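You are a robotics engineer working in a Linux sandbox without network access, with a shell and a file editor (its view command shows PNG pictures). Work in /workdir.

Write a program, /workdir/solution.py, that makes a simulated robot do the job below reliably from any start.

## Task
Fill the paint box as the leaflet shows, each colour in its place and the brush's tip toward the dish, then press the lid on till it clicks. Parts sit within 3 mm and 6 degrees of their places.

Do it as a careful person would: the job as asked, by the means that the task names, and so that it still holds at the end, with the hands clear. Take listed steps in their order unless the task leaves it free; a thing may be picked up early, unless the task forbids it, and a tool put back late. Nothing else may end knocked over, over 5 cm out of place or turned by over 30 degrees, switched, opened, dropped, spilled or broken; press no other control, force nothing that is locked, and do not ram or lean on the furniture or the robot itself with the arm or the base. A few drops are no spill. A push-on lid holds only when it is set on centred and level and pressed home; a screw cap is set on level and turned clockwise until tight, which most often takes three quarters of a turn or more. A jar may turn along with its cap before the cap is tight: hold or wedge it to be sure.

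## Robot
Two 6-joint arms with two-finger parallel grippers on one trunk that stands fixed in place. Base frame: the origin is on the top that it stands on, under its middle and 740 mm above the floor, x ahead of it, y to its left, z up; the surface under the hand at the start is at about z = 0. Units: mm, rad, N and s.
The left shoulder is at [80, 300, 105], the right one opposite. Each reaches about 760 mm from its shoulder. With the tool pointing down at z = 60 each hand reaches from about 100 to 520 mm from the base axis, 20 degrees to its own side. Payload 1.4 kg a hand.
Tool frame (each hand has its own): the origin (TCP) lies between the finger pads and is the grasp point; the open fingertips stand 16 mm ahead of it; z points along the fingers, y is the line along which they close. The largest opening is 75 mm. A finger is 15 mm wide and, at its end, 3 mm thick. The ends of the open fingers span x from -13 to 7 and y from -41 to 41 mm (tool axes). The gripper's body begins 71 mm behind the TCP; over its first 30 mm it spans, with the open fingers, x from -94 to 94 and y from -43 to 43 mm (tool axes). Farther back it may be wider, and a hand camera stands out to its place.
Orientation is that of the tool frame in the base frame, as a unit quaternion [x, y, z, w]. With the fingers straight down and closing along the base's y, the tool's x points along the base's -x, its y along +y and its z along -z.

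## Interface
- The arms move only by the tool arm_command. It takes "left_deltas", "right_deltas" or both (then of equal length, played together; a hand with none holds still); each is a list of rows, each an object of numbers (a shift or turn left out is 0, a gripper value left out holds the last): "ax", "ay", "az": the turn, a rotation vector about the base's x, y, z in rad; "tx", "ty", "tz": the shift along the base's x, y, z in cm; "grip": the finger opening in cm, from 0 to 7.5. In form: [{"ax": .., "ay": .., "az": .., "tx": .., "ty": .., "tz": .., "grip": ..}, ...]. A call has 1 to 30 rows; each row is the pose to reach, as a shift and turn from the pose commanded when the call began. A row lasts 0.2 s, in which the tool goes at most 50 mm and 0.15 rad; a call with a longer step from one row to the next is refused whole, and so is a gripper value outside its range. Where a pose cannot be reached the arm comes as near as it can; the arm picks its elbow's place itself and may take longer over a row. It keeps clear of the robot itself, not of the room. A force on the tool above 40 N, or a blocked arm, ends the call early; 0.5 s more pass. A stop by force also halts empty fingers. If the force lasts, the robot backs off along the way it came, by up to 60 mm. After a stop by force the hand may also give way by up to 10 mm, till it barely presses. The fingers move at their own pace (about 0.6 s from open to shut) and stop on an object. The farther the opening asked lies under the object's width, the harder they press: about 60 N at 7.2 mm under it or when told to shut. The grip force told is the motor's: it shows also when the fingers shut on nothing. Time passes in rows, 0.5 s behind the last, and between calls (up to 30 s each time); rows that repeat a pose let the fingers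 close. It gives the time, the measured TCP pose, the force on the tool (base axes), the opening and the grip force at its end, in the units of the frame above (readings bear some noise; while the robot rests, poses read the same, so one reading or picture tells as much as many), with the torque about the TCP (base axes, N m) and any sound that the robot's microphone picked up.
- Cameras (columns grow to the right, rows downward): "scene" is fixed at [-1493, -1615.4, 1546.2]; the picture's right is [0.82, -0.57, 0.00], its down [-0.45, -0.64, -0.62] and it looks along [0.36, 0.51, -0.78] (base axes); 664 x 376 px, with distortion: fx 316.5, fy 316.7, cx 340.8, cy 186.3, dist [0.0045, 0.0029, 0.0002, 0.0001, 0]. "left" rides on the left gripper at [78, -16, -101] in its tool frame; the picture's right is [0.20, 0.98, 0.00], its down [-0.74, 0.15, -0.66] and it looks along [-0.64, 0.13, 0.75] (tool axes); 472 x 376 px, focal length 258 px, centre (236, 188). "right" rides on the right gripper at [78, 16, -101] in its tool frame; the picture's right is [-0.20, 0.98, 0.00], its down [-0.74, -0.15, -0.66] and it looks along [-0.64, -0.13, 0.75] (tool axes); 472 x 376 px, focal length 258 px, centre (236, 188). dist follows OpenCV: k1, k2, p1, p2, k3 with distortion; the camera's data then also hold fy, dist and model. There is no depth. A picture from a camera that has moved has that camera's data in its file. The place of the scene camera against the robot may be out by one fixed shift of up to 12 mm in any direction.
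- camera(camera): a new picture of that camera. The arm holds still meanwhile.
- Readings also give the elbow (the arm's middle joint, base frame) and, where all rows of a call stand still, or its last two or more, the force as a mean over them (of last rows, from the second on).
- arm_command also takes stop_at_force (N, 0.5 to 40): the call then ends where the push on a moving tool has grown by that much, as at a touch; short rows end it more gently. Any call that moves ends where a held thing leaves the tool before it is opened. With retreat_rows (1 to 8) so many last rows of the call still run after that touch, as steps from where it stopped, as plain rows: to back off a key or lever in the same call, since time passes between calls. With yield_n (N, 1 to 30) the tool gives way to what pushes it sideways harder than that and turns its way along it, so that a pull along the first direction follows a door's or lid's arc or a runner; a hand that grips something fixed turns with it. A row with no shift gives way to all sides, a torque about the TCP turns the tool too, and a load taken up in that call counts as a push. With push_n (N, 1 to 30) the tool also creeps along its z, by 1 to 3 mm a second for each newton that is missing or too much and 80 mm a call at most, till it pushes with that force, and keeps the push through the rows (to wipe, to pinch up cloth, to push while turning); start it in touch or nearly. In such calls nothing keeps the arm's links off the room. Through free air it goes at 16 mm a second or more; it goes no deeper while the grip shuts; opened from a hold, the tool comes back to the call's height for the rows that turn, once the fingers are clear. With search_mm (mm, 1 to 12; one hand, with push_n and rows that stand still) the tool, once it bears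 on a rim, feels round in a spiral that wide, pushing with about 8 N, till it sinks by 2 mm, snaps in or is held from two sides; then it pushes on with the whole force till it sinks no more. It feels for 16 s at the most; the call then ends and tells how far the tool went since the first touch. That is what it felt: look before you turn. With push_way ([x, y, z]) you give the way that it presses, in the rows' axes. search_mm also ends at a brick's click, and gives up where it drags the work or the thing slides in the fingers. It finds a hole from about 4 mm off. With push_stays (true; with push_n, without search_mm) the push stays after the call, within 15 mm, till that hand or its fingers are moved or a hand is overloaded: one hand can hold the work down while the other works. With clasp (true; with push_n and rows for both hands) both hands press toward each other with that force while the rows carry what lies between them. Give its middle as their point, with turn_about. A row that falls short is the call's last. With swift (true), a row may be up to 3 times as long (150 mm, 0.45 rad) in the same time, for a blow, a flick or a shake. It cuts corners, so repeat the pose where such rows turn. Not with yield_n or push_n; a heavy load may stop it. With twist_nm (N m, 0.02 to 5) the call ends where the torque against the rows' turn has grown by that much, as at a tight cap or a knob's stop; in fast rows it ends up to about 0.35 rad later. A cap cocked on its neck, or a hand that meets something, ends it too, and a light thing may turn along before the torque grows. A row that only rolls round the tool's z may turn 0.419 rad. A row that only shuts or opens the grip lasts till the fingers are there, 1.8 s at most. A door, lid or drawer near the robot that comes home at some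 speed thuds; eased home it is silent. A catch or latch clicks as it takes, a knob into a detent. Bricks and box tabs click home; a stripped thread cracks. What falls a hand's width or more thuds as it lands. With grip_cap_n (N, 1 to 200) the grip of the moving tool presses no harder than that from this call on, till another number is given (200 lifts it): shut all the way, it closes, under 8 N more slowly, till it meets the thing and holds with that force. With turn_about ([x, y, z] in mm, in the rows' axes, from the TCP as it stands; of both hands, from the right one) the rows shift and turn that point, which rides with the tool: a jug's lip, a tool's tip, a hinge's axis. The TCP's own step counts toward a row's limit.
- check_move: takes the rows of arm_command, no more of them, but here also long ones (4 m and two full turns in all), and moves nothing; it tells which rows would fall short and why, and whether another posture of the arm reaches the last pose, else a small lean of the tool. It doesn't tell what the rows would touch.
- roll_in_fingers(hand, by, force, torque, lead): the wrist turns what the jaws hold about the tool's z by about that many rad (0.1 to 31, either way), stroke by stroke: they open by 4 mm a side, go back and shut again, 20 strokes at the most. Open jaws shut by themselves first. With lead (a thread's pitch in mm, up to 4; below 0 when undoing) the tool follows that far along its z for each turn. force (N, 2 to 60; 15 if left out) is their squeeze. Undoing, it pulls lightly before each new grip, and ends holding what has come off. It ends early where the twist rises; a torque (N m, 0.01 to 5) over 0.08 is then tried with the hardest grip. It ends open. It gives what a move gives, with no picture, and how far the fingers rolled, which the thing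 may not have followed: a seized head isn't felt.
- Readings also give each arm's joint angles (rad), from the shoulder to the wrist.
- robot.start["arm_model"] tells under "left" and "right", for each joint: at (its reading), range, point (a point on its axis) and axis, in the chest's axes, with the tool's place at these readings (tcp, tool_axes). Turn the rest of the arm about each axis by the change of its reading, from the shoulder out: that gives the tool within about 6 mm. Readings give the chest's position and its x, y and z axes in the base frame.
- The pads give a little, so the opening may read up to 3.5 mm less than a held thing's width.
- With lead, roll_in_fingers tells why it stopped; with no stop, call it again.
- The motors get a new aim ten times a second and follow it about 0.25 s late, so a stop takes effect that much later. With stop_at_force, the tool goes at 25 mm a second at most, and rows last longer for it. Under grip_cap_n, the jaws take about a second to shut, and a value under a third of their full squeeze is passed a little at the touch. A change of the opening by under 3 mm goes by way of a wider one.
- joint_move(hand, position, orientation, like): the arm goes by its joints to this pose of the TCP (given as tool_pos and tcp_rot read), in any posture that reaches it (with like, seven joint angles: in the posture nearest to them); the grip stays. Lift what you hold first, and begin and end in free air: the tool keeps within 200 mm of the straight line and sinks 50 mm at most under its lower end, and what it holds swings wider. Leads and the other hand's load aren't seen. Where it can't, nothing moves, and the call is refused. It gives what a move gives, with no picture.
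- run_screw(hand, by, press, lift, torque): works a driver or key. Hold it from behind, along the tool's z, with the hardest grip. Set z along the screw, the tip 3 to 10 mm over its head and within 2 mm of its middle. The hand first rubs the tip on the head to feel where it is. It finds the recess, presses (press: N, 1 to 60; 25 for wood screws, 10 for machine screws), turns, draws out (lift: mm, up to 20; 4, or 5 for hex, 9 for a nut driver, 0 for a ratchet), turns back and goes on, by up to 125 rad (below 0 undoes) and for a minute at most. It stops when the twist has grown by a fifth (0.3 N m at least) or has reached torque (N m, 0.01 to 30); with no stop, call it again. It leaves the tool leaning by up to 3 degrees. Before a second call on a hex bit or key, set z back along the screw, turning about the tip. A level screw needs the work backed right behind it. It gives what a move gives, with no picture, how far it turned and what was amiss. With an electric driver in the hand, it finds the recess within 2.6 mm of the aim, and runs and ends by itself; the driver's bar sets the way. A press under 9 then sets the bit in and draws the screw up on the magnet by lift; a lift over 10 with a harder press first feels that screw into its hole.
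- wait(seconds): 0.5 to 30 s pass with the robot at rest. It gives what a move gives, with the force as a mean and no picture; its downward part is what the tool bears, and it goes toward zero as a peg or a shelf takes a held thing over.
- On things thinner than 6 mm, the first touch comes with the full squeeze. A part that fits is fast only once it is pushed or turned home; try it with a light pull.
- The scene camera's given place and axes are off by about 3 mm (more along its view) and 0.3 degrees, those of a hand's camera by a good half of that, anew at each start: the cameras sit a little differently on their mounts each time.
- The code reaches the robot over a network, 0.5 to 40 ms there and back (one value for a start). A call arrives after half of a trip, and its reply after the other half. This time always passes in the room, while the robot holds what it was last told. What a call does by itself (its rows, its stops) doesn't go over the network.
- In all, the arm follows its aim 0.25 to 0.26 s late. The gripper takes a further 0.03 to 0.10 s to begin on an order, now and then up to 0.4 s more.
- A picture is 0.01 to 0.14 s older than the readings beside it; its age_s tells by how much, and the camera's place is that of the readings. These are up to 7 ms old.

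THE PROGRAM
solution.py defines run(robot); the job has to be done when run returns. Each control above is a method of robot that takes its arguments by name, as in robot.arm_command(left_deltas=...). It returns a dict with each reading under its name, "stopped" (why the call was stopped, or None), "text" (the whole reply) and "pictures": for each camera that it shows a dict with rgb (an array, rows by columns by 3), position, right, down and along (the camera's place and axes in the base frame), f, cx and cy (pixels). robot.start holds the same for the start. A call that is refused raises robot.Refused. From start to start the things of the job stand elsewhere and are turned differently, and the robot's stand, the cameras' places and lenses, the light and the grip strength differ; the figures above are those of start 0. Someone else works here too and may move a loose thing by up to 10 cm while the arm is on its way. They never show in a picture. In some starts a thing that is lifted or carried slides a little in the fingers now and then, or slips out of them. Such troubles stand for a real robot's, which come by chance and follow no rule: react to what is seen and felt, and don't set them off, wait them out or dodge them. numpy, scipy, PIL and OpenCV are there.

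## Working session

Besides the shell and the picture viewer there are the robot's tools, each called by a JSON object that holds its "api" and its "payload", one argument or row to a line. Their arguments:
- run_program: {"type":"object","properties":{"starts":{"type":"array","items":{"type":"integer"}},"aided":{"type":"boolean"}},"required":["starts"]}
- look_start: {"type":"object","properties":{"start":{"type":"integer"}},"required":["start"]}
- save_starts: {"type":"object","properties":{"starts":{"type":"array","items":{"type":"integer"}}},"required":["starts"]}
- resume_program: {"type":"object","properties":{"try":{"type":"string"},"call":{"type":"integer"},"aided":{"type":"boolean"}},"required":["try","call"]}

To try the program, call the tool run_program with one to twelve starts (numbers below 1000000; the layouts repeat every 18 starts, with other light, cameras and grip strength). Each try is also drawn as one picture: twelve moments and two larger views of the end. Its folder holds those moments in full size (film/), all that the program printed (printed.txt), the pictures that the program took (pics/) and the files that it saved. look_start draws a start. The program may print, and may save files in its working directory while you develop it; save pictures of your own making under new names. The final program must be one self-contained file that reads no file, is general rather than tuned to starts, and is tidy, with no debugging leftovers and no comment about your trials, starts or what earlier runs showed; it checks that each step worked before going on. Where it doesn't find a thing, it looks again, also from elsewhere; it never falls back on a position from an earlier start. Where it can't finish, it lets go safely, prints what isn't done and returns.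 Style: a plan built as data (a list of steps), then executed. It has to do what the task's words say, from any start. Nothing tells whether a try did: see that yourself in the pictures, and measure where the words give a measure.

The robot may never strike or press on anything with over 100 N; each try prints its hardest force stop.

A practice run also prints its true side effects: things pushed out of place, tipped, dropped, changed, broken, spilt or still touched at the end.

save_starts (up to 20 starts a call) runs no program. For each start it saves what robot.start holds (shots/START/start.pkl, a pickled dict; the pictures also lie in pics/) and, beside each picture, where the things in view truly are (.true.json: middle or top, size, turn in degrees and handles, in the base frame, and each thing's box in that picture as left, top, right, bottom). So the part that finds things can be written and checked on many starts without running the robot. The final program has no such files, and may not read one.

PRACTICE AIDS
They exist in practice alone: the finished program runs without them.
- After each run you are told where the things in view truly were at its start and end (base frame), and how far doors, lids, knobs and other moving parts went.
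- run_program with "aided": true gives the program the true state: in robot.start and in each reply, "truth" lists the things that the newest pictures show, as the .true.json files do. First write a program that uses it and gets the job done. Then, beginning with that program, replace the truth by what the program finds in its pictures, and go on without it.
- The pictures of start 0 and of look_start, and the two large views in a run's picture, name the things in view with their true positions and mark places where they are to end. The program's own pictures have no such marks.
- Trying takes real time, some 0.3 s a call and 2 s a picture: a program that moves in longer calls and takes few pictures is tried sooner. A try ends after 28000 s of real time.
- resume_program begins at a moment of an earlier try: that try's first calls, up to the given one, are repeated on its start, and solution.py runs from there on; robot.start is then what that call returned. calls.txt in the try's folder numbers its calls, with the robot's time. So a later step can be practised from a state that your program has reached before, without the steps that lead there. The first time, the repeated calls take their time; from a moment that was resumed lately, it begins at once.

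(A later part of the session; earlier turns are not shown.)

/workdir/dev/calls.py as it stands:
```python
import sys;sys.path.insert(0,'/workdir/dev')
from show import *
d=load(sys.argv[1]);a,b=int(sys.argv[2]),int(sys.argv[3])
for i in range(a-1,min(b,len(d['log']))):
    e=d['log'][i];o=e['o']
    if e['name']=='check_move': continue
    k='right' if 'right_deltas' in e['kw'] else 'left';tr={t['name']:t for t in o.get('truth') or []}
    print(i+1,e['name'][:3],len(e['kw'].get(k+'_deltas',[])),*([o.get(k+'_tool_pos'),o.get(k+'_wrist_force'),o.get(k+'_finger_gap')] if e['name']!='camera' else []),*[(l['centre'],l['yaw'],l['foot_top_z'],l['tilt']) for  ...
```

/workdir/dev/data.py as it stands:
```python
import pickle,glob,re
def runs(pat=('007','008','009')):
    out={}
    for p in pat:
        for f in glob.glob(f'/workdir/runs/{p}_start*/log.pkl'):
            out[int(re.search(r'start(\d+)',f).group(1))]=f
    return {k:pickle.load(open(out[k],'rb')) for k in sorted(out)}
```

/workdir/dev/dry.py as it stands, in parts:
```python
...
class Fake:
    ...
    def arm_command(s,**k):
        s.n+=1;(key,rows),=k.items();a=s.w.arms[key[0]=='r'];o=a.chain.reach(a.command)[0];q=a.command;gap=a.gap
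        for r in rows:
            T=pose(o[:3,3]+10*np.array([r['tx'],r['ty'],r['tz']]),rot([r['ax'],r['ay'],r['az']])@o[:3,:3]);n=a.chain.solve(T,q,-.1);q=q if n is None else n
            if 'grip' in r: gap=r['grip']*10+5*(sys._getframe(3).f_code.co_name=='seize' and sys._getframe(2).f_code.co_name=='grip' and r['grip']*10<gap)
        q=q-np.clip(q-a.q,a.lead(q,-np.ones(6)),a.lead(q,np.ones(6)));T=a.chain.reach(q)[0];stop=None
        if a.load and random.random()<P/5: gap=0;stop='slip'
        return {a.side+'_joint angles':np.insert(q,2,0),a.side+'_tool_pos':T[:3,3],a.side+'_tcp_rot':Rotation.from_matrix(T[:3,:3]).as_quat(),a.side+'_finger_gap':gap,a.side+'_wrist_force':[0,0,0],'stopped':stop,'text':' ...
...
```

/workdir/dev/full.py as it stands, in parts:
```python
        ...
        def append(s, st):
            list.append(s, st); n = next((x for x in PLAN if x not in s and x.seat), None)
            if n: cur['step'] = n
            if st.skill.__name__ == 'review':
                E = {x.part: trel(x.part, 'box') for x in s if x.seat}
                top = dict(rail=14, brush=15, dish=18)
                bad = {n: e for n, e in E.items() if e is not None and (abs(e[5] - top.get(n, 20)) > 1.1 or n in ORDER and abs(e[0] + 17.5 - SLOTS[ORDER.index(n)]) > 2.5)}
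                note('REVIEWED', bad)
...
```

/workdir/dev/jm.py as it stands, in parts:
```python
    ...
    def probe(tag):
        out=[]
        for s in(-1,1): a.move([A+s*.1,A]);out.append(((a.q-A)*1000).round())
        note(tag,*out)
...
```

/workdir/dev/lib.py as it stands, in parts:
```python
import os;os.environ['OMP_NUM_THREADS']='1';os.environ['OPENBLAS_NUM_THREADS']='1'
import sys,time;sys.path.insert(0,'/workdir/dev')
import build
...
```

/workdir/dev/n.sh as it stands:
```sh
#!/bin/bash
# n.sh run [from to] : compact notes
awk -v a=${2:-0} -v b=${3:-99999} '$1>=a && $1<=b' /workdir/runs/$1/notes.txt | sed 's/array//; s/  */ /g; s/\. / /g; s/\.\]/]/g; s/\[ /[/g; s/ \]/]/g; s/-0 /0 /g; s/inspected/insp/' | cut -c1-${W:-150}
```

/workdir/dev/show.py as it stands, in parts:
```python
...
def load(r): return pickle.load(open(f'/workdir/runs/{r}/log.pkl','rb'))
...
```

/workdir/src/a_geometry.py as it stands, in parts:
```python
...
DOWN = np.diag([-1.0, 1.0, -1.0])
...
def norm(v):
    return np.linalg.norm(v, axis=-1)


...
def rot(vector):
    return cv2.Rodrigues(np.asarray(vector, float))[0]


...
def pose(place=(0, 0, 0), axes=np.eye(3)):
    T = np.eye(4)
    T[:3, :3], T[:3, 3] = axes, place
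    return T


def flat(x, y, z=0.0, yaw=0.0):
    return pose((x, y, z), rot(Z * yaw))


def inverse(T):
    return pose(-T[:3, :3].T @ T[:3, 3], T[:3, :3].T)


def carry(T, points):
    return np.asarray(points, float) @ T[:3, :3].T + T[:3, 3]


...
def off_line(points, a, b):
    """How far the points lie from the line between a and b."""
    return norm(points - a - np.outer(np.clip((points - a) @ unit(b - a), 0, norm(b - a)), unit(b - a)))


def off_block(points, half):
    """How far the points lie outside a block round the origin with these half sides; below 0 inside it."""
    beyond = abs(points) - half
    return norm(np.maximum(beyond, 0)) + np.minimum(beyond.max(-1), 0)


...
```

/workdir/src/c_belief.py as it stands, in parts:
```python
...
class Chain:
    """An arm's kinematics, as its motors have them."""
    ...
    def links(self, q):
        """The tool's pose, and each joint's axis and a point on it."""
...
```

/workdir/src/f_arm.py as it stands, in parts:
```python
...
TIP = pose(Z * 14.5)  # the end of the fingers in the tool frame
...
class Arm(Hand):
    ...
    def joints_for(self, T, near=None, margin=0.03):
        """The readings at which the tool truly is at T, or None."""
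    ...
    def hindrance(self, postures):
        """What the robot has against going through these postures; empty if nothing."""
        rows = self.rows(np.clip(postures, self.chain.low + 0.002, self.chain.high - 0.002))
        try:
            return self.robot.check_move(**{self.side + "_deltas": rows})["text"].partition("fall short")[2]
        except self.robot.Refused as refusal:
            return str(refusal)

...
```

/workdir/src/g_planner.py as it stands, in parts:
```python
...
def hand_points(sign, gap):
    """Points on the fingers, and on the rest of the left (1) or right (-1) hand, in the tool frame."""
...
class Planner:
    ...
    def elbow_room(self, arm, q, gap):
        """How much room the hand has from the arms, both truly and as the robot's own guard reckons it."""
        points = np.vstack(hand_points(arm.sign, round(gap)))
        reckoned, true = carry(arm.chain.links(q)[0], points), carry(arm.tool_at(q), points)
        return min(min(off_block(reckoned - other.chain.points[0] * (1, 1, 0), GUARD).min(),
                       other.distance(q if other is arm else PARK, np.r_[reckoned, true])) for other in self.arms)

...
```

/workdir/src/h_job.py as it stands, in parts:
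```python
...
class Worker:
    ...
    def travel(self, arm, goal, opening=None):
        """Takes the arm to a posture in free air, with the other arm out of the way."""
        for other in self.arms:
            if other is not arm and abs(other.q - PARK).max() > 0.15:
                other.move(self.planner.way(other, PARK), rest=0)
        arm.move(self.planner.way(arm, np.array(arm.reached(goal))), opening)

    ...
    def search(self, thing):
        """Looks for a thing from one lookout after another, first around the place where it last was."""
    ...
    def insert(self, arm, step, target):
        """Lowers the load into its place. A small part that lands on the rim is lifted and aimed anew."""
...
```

View /tmp/a.png

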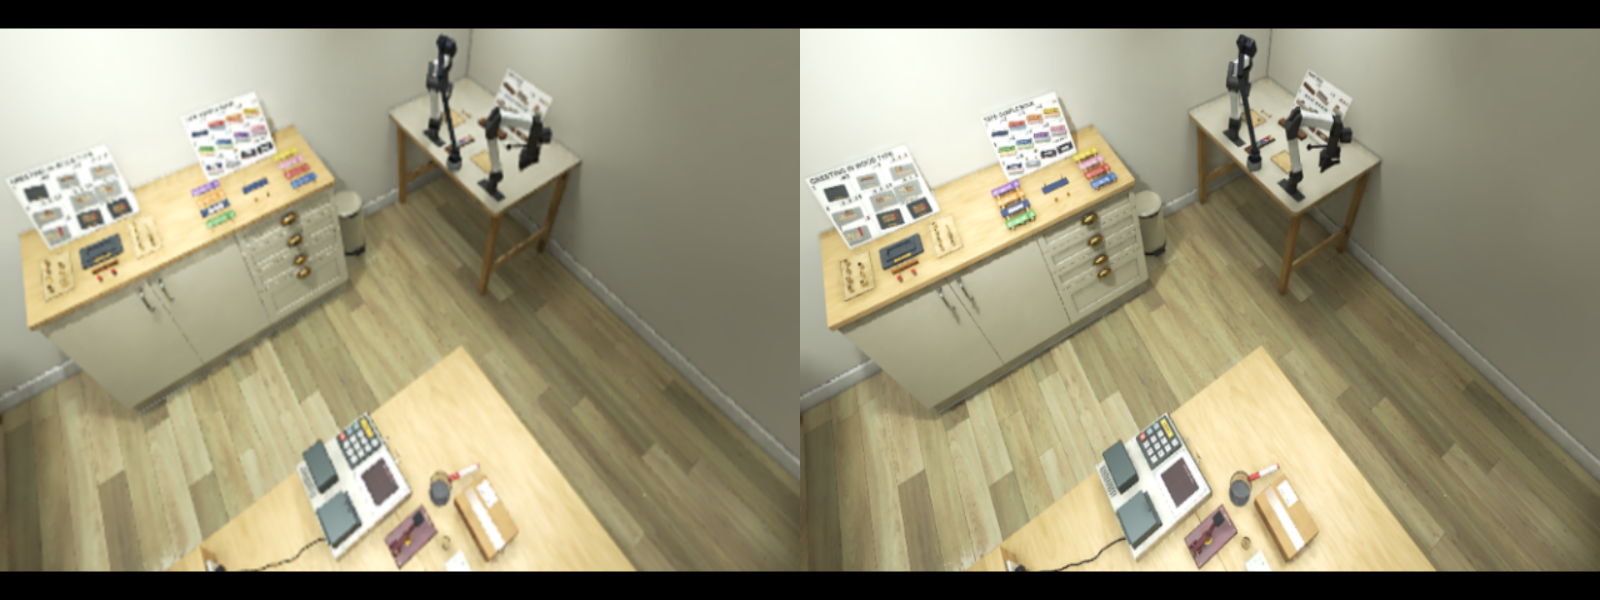

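```bash
cd /workdir && ls dev; cat dev/build.py; cat > dev/probe2.py <<'E'
import pickle
def run(robot):
    w=Worker(robot);rng=np.random.default_rng(1);out=[]
    for arm in w.arms:
        w.travel(arm,np.array([0,-.1,1.8,1.35,1.57,0]));n=0
        while n<(350 if arm.sign>0 else 200):
            x,y=rng.uniform(-20,170),rng.uniform(-120,220);z=rng.choice([5,30,50,70,110]);yaw=rng.uniform(-3.14,3.14)
            if norm([x,y])<70: continue
            q=arm.joints_for(flat(x,y,z,yaw)@pose(axes=rot(Y*rng.choice([0,0,.3,-.3]))@DOWN)@inverse(TIP))
            if q is None or w.planner.elbow_room(arm,q,75)<0: continue
            n+=1;a=q.copy();a[0]=0.5
            out.append((arm.side,q,arm.hindrance([*np.linspace(arm.q,a,6),*np.linspace(a,q,6)])))
    pickle.dump((robot.start,out),open('probe.pkl','wb'))
E
python3 dev/build.py dev/probe2.py
```

```text
base0.py
base1.py
bstrip.py
build.py
bview.py
cal0.pkl
cal0.py
cal1.py
cal2.py
cal3.py
calls.py
collect1.py
crop.py
data.py
drag.py
dry.py
ed.py
full.py
geo.pkl
geo.py
jm.py
kin.py
lay.pkl
lib.py
meas.pkl
mont.py
n.sh
rec.py
scan.py
scanfit.py
scanfit2.py
scanfit3.py
scanfit4.py
show.py
tbrush.py
tdepth.py
tfind.py
tn.py
tpick.py
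tplan.py
tr.py
truthrun.pkl
truthrun.py
tsurvey.py
v0.py
import glob,sys
def source():
    return '\n\n\n'.join(open(f).read().strip('\n') for f in sorted(glob.glob('/workdir/src/*.py')))+'\n'
if __name__=='__main__':
    s=source()
    for f in sys.argv[1:]: s+='\n\n'+open(f).read()
    open('/workdir/solution.py','w').write(s);compile(s,'solution.py','exec');print(s.count('\n'),'lines')
    import symtable,builtins
    top=symtable.symtable(s,'s','exec');known={x.get_name() for x in top.get_symbols() if x.is_assigned() or x.is_imported()}|set(dir(builtins))
    def walk(t):
        for x in t.get_symbols():
            if x.is_global() and x.is_referenced() and x.get_name() not in known: print('UNDEFINED',x.get_name(),t.get_name())
        for c in t.get_children(): walk(c)
    walk(top)
1810 lines
```

{"api": "run_program", "payload": {
  "starts": [0],
  "aided": true
}}

```text
start 0: the program ran to its end; ended at 23 s after 558 calls; force stops 0; side effects: none; picture: runs/021_start0/film.png
truly, at the start (base frame, mm): paint box middle [194.0, 157.0, 5.0], turned 171.0 degrees; pan rail middle [373.0, 118.0, 4.0], turned -79.0 degrees; brown paint pan middle [404.0, -136.0, 6.0], turned -139.0 degrees; black paint pan middle [565.0, 306.0, 6.0], turned -53.0 degrees; paint brush middle [423.0, 347.0, 13.0], turned -84.0 degrees; paint box lid middle [455.0, 120.0, 10.0], turned -87.0 degrees; grey paint pan middle [326.0, 340.0, 10.0], turned -83.0 degrees; brush rest middle [421.0, 369.0, 6.0], turned -84.0 degrees; paint pan tray middle [299.0, 390.0, 6.0], turned -90.0 degrees; paint pan tray middle [200.0, -96.0, 6.0], turned -90.0 degrees; paint box leaflet middle [607.0, 33.0, 133.0], turned -91.0 degrees
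truly, at the end (base frame, mm): paint box middle [194.0, 157.0, 5.0], turned 171.0 degrees; pan rail middle [373.0, 118.0, 4.0], turned -79.0 degrees; orange paint pan middle [345.0, -119.0, 6.0], turned -154.0 degrees; brown paint pan middle [404.0, -136.0, 6.0], turned -139.0 degrees; black paint pan middle [565.0, 306.0, 6.0], turned -53.0 degrees; mixing dish middle [433.0, -52.0, 6.0], turned -105.0 degrees; paint brush middle [423.0, 347.0, 13.0], turned -84.0 degrees; paint box lid middle [455.0, 120.0, 10.0], turned -87.0 degrees; paint pan tray middle [299.0, 390.0, 6.0], turned -90.0 degrees; grey paint pan middle [326.0, 340.0, 10.0], turned -83.0 degrees; paint pan tray middle [200.0, -96.0, 6.0], turned -90.0 degrees; brush rest middle [421.0, 369.0, 6.0], turned -84.0 degrees
```

```bash
cd /workdir && cat > /tmp/t.py <<'E'
import sys;sys.path.insert(0,'/workdir/dev')
from lib import *
from collections import Counter
import re
st,out=pickle.load(open('runs/021_start0/probe.pkl','rb'));C={s:Chain(st,s) for s in('left','right')}
print(Counter(re.sub(r'[\d.]+','',h)[:70] for s,q,h in out))
out=[o for o in out if not o[2] or 'body' in o[2]]
y=np.array([bool(h) for s,q,h in out]);P=np.array([carry(C[s].links(q)[0],np.vstack(hand_points(1 if s=='left' else -1,75))) for s,q,h in out])
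from scipy.optimize import differential_evolution as de
def room(p,kind):
    a,h,b,x0,k=p
    Q=P[...,:2]-np.stack([x0+k*P[...,2],0*P[...,2]],-1)
    if kind==0: return np.minimum(off_block(P,(a,a,h)),norm(Q)-b).min(1)
    if kind==1: return np.minimum(np.maximum(norm(P[...,:2])-a,P[...,2]-h),norm(Q)-b).min(1)
    if kind==2: return (norm(P[...,:2])-a).min(1)
    if kind==3: return off_block(P,(a,b,h)).min(1)
for kind in range(4):
    r=de(lambda p:np.logaddexp(0,room(p,kind)*(2*y-1)/3).sum(),[(20,120),(20,400),(0,120),(-40,40),(-.3,.3)],seed=0,maxiter=25,popsize=6,polish=False)
    R=room(r.x,kind);print(kind,r.x,r.fun.round(1),((R<0)!=y).sum(),np.sort(R[y])[-6:],np.sort(R[~y])[:6])
E
python3 /tmp/t.py
```

```text
Counter({'': 393, ": row  (row : the arm would meet the robot's body; short by  mm and  r": 108, ": row ,  (row : the arm would meet the robot's body; short by  mm and ": 37, ': row  (row : the arm would meet the other arm; short by  mm and  rad;': 4, ": row , ,  (row : the arm would meet the robot's body; short by  mm an": 3, ": row , , ,  (row : the arm would meet the robot's body; short by  mm ": 2, ': row ,  (row : the arm would meet the other arm; short by  mm and  ra': 2, ": row , , , ,  (row : the arm would meet the robot's body; short by  m": 1})
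0 [49.17 91.65 29.13 10.17 -0.28] 328.6 54 [ 51.49  57.52  70.12  74.41  80.32 108.48] [-13.68 -10.93  -8.54  -8.31  -8.23  -8.05]
1 [ 53.89  88.03  55.69 -30.86  -0.24] 318.1 46 [61.13 61.99 66.34 67.33 79.47 96.  ] [-43.03 -17.71 -14.59 -12.93 -11.31 -11.26]
2 [ 29.31  34.09   6.87 -33.72   0.1 ] 667.2 92 [ 86.52  88.97  91.91  91.92 104.05 120.58] [-28.86 -23.81 -20.8  -19.72 -19.49 -18.3 ]
3 [ 32.04 116.43  61.05 -17.8    0.22] 392.0 79 [52.33 53.71 53.88 58.24 65.51 91.34] [-20.04 -16.79 -14.57 -11.91 -11.44 -11.23]
```

```bash
cd /workdir && cat > /tmp/t.py <<'E'
import sys;sys.path.insert(0,'/workdir/dev')
from lib import *
import re
st,out=pickle.load(open('runs/021_start0/probe.pkl','rb'));C={s:Chain(st,s) for s in('left','right')}
S=[]
for s,q,h in out:
    if 'other arm' in h: continue
    a=q.copy();a[0]=.5;Q=np.linspace(a,q,6)
    if not h: S.append((s,q,0));continue
    r=int(re.search(r'row (\d+)',h).group(1))-7
    if r>0: S+=[(s,Q[r],1),(s,Q[r-1],0)]
y=np.array([h for s,q,h in S])>0;P=np.array([carry(C[s].links(q)[0],np.vstack(hand_points(1 if s=='left' else -1,75))) for s,q,h in S])
from scipy.optimize import differential_evolution as de
def room(p,kind):
    a,h,b,x0,k=p
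    Q=P[...,:2]-np.stack([x0+k*P[...,2],0*P[...,2]],-1)
    if kind==0: return np.minimum(off_block(P,(a,a,h)),norm(Q)-b).min(1)
    if kind==1: return np.minimum(np.maximum(norm(P[...,:2])-a,P[...,2]-h),norm(Q)-b).min(1)
    if kind==2: return off_block(np.stack([norm(P[...,:2]),P[...,2]],-1),(a,h)).min(1)
    if kind==3: return off_block(P,(a,b,h)).min(1)
for kind in range(4):
    r=de(lambda p:np.minimum(np.logaddexp(0,room(p,kind)*(2*y-1)/3),6).sum(),[(20,120),(20,400),(0,120),(-40,40),(-.5,.3)],seed=0,maxiter=40,popsize=8,polish=False)
    R=room(r.x,kind);print(kind,r.x,r.fun.round(1),((R<0)!=y).sum(),len(y),np.percentile(R[y],[50,75,90,95,100]),np.sort(R[~y])[:6])
E
python3 /tmp/t.py
```

```text
0 [ 36.98 108.86  42.21 -15.85  -0.23] 185.7 53 695 [ -9.3   -1.76  15.57  52.87 198.23] [-28.2  -15.23 -11.43  -7.02  -4.92  -2.36]
1 [ 41.39 111.36  25.89  18.06  -0.3 ] 184.3 51 695 [ -8.94   0.    24.97  57.19 175.35] [-5.57 -5.46 -3.59 -3.12 -2.81 -2.51]
2 [ 42.85 115.41  68.46  -1.    -0.02] 273.2 71 695 [ -4.59   5.15  36.35  57.77 205.39] [-7.03 -6.92 -6.06 -5.06 -4.59 -4.38]
3 [ 34.3  114.9   45.12  -6.93  -0.11] 259.8 69 695 [ -6.6    4.02  32.93  45.35 192.16] [-8.79 -8.76 -7.31 -5.86 -5.55 -4.23]
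```

```bash
cd /workdir && cat >> /tmp/t.py <<'E'
R=np.array([off_line(p,0*Z,np.array([-80,0,450.])).min()-42 for p in P]);print(((R<0)!=y).sum(),np.sort(R[~y])[:8])
for i in np.argsort(-R*y)[:24:2]:
    s,q,h=S[i];T,_,pts=C[s].links(q);print(s,round(R[i]),q,T[:3,3].round(),pts[2].round(),pts[3].round())
E
sed -i 's/for kind in range(4)/for kind in range(0)/' /tmp/t.py; python3 /tmp/t.py
```

```text
80 [-31.72 -23.45 -19.96 -17.95 -16.26 -14.19 -13.54 -12.83]
left 195 [ 0.72 -0.69  2.36  1.45  1.87 -1.64] [201. 297. 124.] [-52. 399. 308.] [136. 233. 344.]
left 100 [ 0.76 -0.42  2.58  0.98  1.57  1.07] [127. 183.  19.] [ -3. 360. 346.] [168. 196. 260.]
left 82 [ 1.24 -0.29  2.5   0.93  1.57 -0.66] [133. 174.  19.] [ 42. 352. 358.] [118. 132. 260.]
left 71 [ 1.31 -0.11  2.46  1.01  1.77 -0.71] [152. 197.  19.] [ 58. 308. 367.] [114. 100. 237.]
left 59 [ 1.55  0.78  1.25  1.26  1.83 -1.03] [149. -92.  19.] [ 65.  95. 293.] [  71. -151.  238.]
left 44 [ 1.1  -0.32  2.52  0.94  1.57  1.4 ] [ 96. 136.  19.] [ 31. 357. 355.] [137. 149. 260.]
left 41 [ 1.61  0.68  1.34  1.13  1.57 -1.03] [  83. -111.   20.] [ 53. 115. 311.] [  45. -132.  260.]
left 35 [ 1.6   0.83  1.16  1.39  1.75 -0.63] [105. -75.  19.] [ 54.  85. 282.] [  47. -163.  237.]
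left 23 [ 1.42  0.21  2.13  1.09  1.62 -0.16] [102. 122.  19.] [ 71. 225. 363.] [103.  10. 235.]
right 15 [ 1.95  0.63  1.4   1.1   1.87 -1.61] [-14. 130.  44.] [  -5. -137.  319.] [-97.  91. 264.]
right 10 [ 1.47  0.31  1.99  1.03  1.81 -0.88] [157. -55.  19.] [  70. -199.  356.] [ 92.  22. 237.]
left 9 [ 2.09 -0.22  2.02  1.34  1.57 -0.69] [ -6. 128. 124.] [ 78. 332. 363.] [-48. 113. 365.]
```

```bash
cd /workdir && dev/n.sh 020_start14 930 1000 | cut -c1-110; python3 dev/calls.py 020_start14 962 986 lid | cut -c1-150; grep -n "snap" runs/020_start14/calls.txt | head; tail -22 runs/020_start14/calls.txt | cut -c1-100 | head -16; cat > solution.py <<'E'
def run(robot):
    for d in range(8,60,6):
        r=robot.arm_command(left_deltas=[dict(tz=-(0.8 if d==8 else 0.6))]*4)
        l=[t for t in r.get('truth') or [] if 'lid' in t['name']]
        print(d,r['left_tool_pos'],r['left_wrist_force'],[x for x in r['text'].split('\n') if 'heard' in x],l and (l[0]['centre'],l[0]['foot_top_z']))
        if r['left_wrist_force'][2]>32: break
E
```

```text
962 aimed --L [-0.5 -0.4 6 0.2 0.6 0.1]
966 down --L [0.2 0.2 0.3 0.7 0.2 0] F 3.9 [-1 0 6 0 0 27]
968 REPLY None ['heard: snap']
974 insp B-L (0.4, ([0 , -0.3, 0.2, -0.4, 0 , 0])) [-1 0 6 0 0 27]
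962 cam 0 ([302.0, 32.0, 22.0], -90.0, [11.0, 33.0], 0)
963 arm 6 [306.1, 33.2, 30.8] [-1.5, -0.3, 2.9] 55.4 ([302.0, 33.0, 17.0], -90.0, [6.0, 28.0], 1)
964 arm 3 [306.3, 33.4, 30.7] [-1.1, 0.4, 3.4] 55.4 ([302.0, 33.0, 17.0], -90.0, [6.0, 27.0], 1)
965 arm 3 [306.5, 33.6, 30.6] [-1.4, -0.1, 3.9] 55.4 ([302.0, 33.0, 17.0], -90.0, [6.0, 27.0], 0)
966 cam 0 ([302.0, 33.0, 17.0], -90.0, [6.0, 27.0], 0)
967 arm 2 [306.6, 33.5, 30.9] [-1.0, -0.6, 2.4] 55.4 ([302.0, 33.0, 17.0], -90.0, [6.0, 27.0], 0)
968 arm 3 [306.7, 33.4, 30.9] [0.3, -1.3, 0.9] 71.6 ([302.0, 33.0, 17.0], -90.0, [6.0, 27.0], 0)
969 arm 11 [305.4, 35.1, 68.7] [-0.4, -0.1, -1.2] 71.6 ([302.0, 33.0, 17.0], -90.0, [6.0, 27.0], 0)
970 cam 0 ([302.0, 33.0, 17.0], -90.0, [6.0, 27.0], 0)
973 arm 17 [305.0, 36.6, 81.1] [-2.5, 2.4, -1.1] 71.6 ([302.0, 33.0, 17.0], -90.0, [6.0, 27.0], 0)
974 cam 0 ([302.0, 33.0, 17.0], -90.0, [6.0, 27.0], 0)
977 arm 17 [305.6, 30.0, 79.6] [-1.0, 3.1, -0.1] 0.1 ([302.0, 33.0, 17.0], -90.0, [6.0, 27.0], 0)
978 cam 0 ([302.0, 33.0, 17.0], -90.0, [6.0, 27.0], 0)
979 arm 10 [305.5, 32.4, 46.4] [0.0, 1.0, 1.8] 0.1 ([302.0, 33.0, 17.0], -90.0, [6.0, 27.0], 0)
980 arm 4 [305.2, 32.2, 45.5] [1.3, -2.3, 9.6] 0.1 ([302.0, 33.0, 17.0], -90.0, [6.0, 27.0], 0)
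981 arm 6 [305.3, 32.2, 45.8] [-0.2, 0.1, 5.4] 0.1 ([302.0, 33.0, 17.0], -90.0, [6.0, 27.0], 0)
982 arm 11 [304.7, 35.0, 69.7] [-1.0, -0.1, -1.6] 0.1 ([302.0, 33.0, 17.0], -90.0, [6.0, 27.0], 0)
983 arm 3 [304.4, 34.6, 69.5] [-0.1, -1.5, -0.4] 0.1 ([302.0, 33.0, 17.0], -90.0, [6.0, 27.0], 0)
984 arm 3 [185.0, -388.3, 141.7] [-0.6, -0.4, -0.6] 29.0 ([302.0, 33.0, 17.0], -90.0, [6.0, 27.0], 0)
986 arm 22 [189.5, 388.6, 143.1] [1.0, 0.2, 1.6] 0.1 ([302.0, 33.0, 17.0], -90.0, [6.0, 27.0], 0)
967 1122.1 s arm_command
968 1123.4 s arm_command
969 1126.1 s arm_command
970 1126.1 s camera
971 1126.2 s check_move
972 1126.3 s check_move
973 1130.2 s arm_command
974 1130.2 s camera
975 1130.3 s check_move
976 1130.3 s check_move
977 1134.3 s arm_command
978 1134.3 s camera
979 1136.8 s arm_command
980 1138.2 s arm_command
981 1139.9 s arm_command
982 1142.6 s arm_command
```

```bash
cd /workdir && cat > solution.py <<'E'
def run(robot):
    def go(tag,rows):
        r=robot.arm_command(left_deltas=rows)
        l=[(t['centre'][2],t['foot_top_z']) for t in r.get('truth') or [] if t['name'] in('paint box','paint box lid')]
        print(tag,r['left_tool_pos'][2],r['left_wrist_force'][2],[x for x in r['text'].split('\n') if 'heard' in x],l);return r
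    def lift():
        go('shut',[dict(grip=5.)]*3);go('up',[dict(tz=z) for z in(1,2,2.5,2.5,2.5)]);go('down',[dict(tz=-z) for z in(1,2,2.7,2.7,2.7)]);go('open',[dict(grip=7.2)]*3)
    lift()
    go('up',[dict(tz=z) for z in(1,2,4,4)]);go('shut',[dict(grip=0)]*3);go('down',[dict(tz=-z) for z in(1,2,2.8,2.8)])
    for d in range(9):
        if go('press',[dict(tz=-.7)]*4)['left_wrist_force'][2]>32: break
    go('up',[dict(tz=z) for z in(2,4,6,7,7)])
E
```

```text
(no output)
```

{"api": "resume_program", "payload": {
  "try": "020_start14",
  "call": 968,
  "aided": true
}}

```text
start 14: the program ran to its end; ended at 1147 s after 17 calls; force stops 0; side effects: none; picture: runs/022_start14/film.png
truly, at the start (base frame, mm): paint box middle [290.0, 30.0, 5.0], turned -89.0 degrees; pan rail middle [376.0, 41.0, 4.0], turned -93.0 degrees; yellow paint pan middle [478.0, 202.0, 6.0], turned 164.0 degrees; orange paint pan middle [362.0, -230.0, 6.0], turned -141.0 degrees; green paint pan middle [396.0, -146.0, 6.0], turned -66.0 degrees; brown paint pan middle [342.0, -364.0, 6.0], turned -95.0 degrees; black paint pan middle [362.0, 214.0, 6.0], turned 162.0 degrees; mixing dish middle [457.0, -174.0, 6.0], turned -147.0 degrees; paint brush middle [443.0, 306.0, 13.0], turned -87.0 degrees; paint box lid middle [456.0, 43.0, 10.0], turned -87.0 degrees; brush rest middle [442.0, 328.0, 6.0], turned -87.0 degrees; paint pan tray middle [284.0, 288.0, 6.0], turned -62.0 degrees; paint pan tray middle [277.0, -223.0, 6.0], turned -83.0 degrees; paint box leaflet middle [618.0, 59.0, 133.0], turned -87.0 degrees
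truly, at the end (base frame, mm): pan rail middle [311.0, 49.0, 10.0], turned -90.0 degrees; yellow paint pan middle [311.0, 135.0, 15.0], turned 90.0 degrees; black paint pan middle [310.0, -37.0, 15.0], turned 89.0 degrees; paint brush middle [289.0, 61.0, 11.0], turned -90.0 degrees; paint box lid middle [304.0, 32.0, 17.0], turned -90.0 degrees; paint pan tray middle [277.0, -223.0, 6.0], turned -83.0 degrees; paint pan tray middle [283.0, 289.0, 6.0], turned -62.0 degrees; paint box leaflet middle [618.0, 59.0, 133.0], turned -87.0 degrees; brush rest middle [441.0, 328.0, 6.0], turned -87.0 degrees
shut 30.9 1.8 [] [(5.0, [0.0, 11.0]), (17.0, [6.0, 27.0])]
up 43.1 -3.4 [] [(17.0, [9.0, 26.0]), (29.0, [15.0, 42.0])]
down 31.0 -1.4 [] [(6.0, [0.0, 11.0]), (17.0, [6.0, 27.0])]
open 30.4 0.9 [] [(5.0, [0.0, 11.0]), (17.0, [6.0, 27.0])]
up 52.5 -1.1 [] [(5.0, [0.0, 11.0]), (17.0, [6.0, 27.0])]
shut 53.9 -1.6 [] [(5.0, [0.0, 11.0]), (17.0, [6.0, 27.0])]
down 45.4 7.0 [] [(5.0, [0.0, 11.0]), (17.0, [6.0, 27.0])]
press 45.1 9.4 [] [(5.0, [0.0, 11.0]), (17.0, [6.0, 27.0])]
press 44.7 13.7 [] [(5.0, [0.0, 10.0]), (17.0, [6.0, 27.0])]
press 44.4 15.6 [] [(5.0, [0.0, 10.0]), (17.0, [6.0, 27.0])]
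press 44.2 19.6 [] [(5.0, [0.0, 10.0]), (17.0, [6.0, 27.0])]
press 43.9 22.6 [] [(5.0, [0.0, 10.0]), (16.0, [6.0, 27.0])]
press 43.7 24.4 [] [(5.0, [0.0, 10.0]), (16.0, [6.0, 27.0])]
press 42.8 27.7 [] [(5.0, [0.0, 10.0]), (16.0, [6.0, 27.0])]
press 38.8 29.8 [] [(5.0, [0.0, 10.0]), (16.0, [6.0, 27.0])]
press 37.9 33.8 [] [(5.0, [0.0, 10.0]), (16.0, [6.0, 27.0])]
up 46.5 -0.8 [] [(5.0, [0.0, 11.0]), (17.0, [6.0, 27.0])]
```

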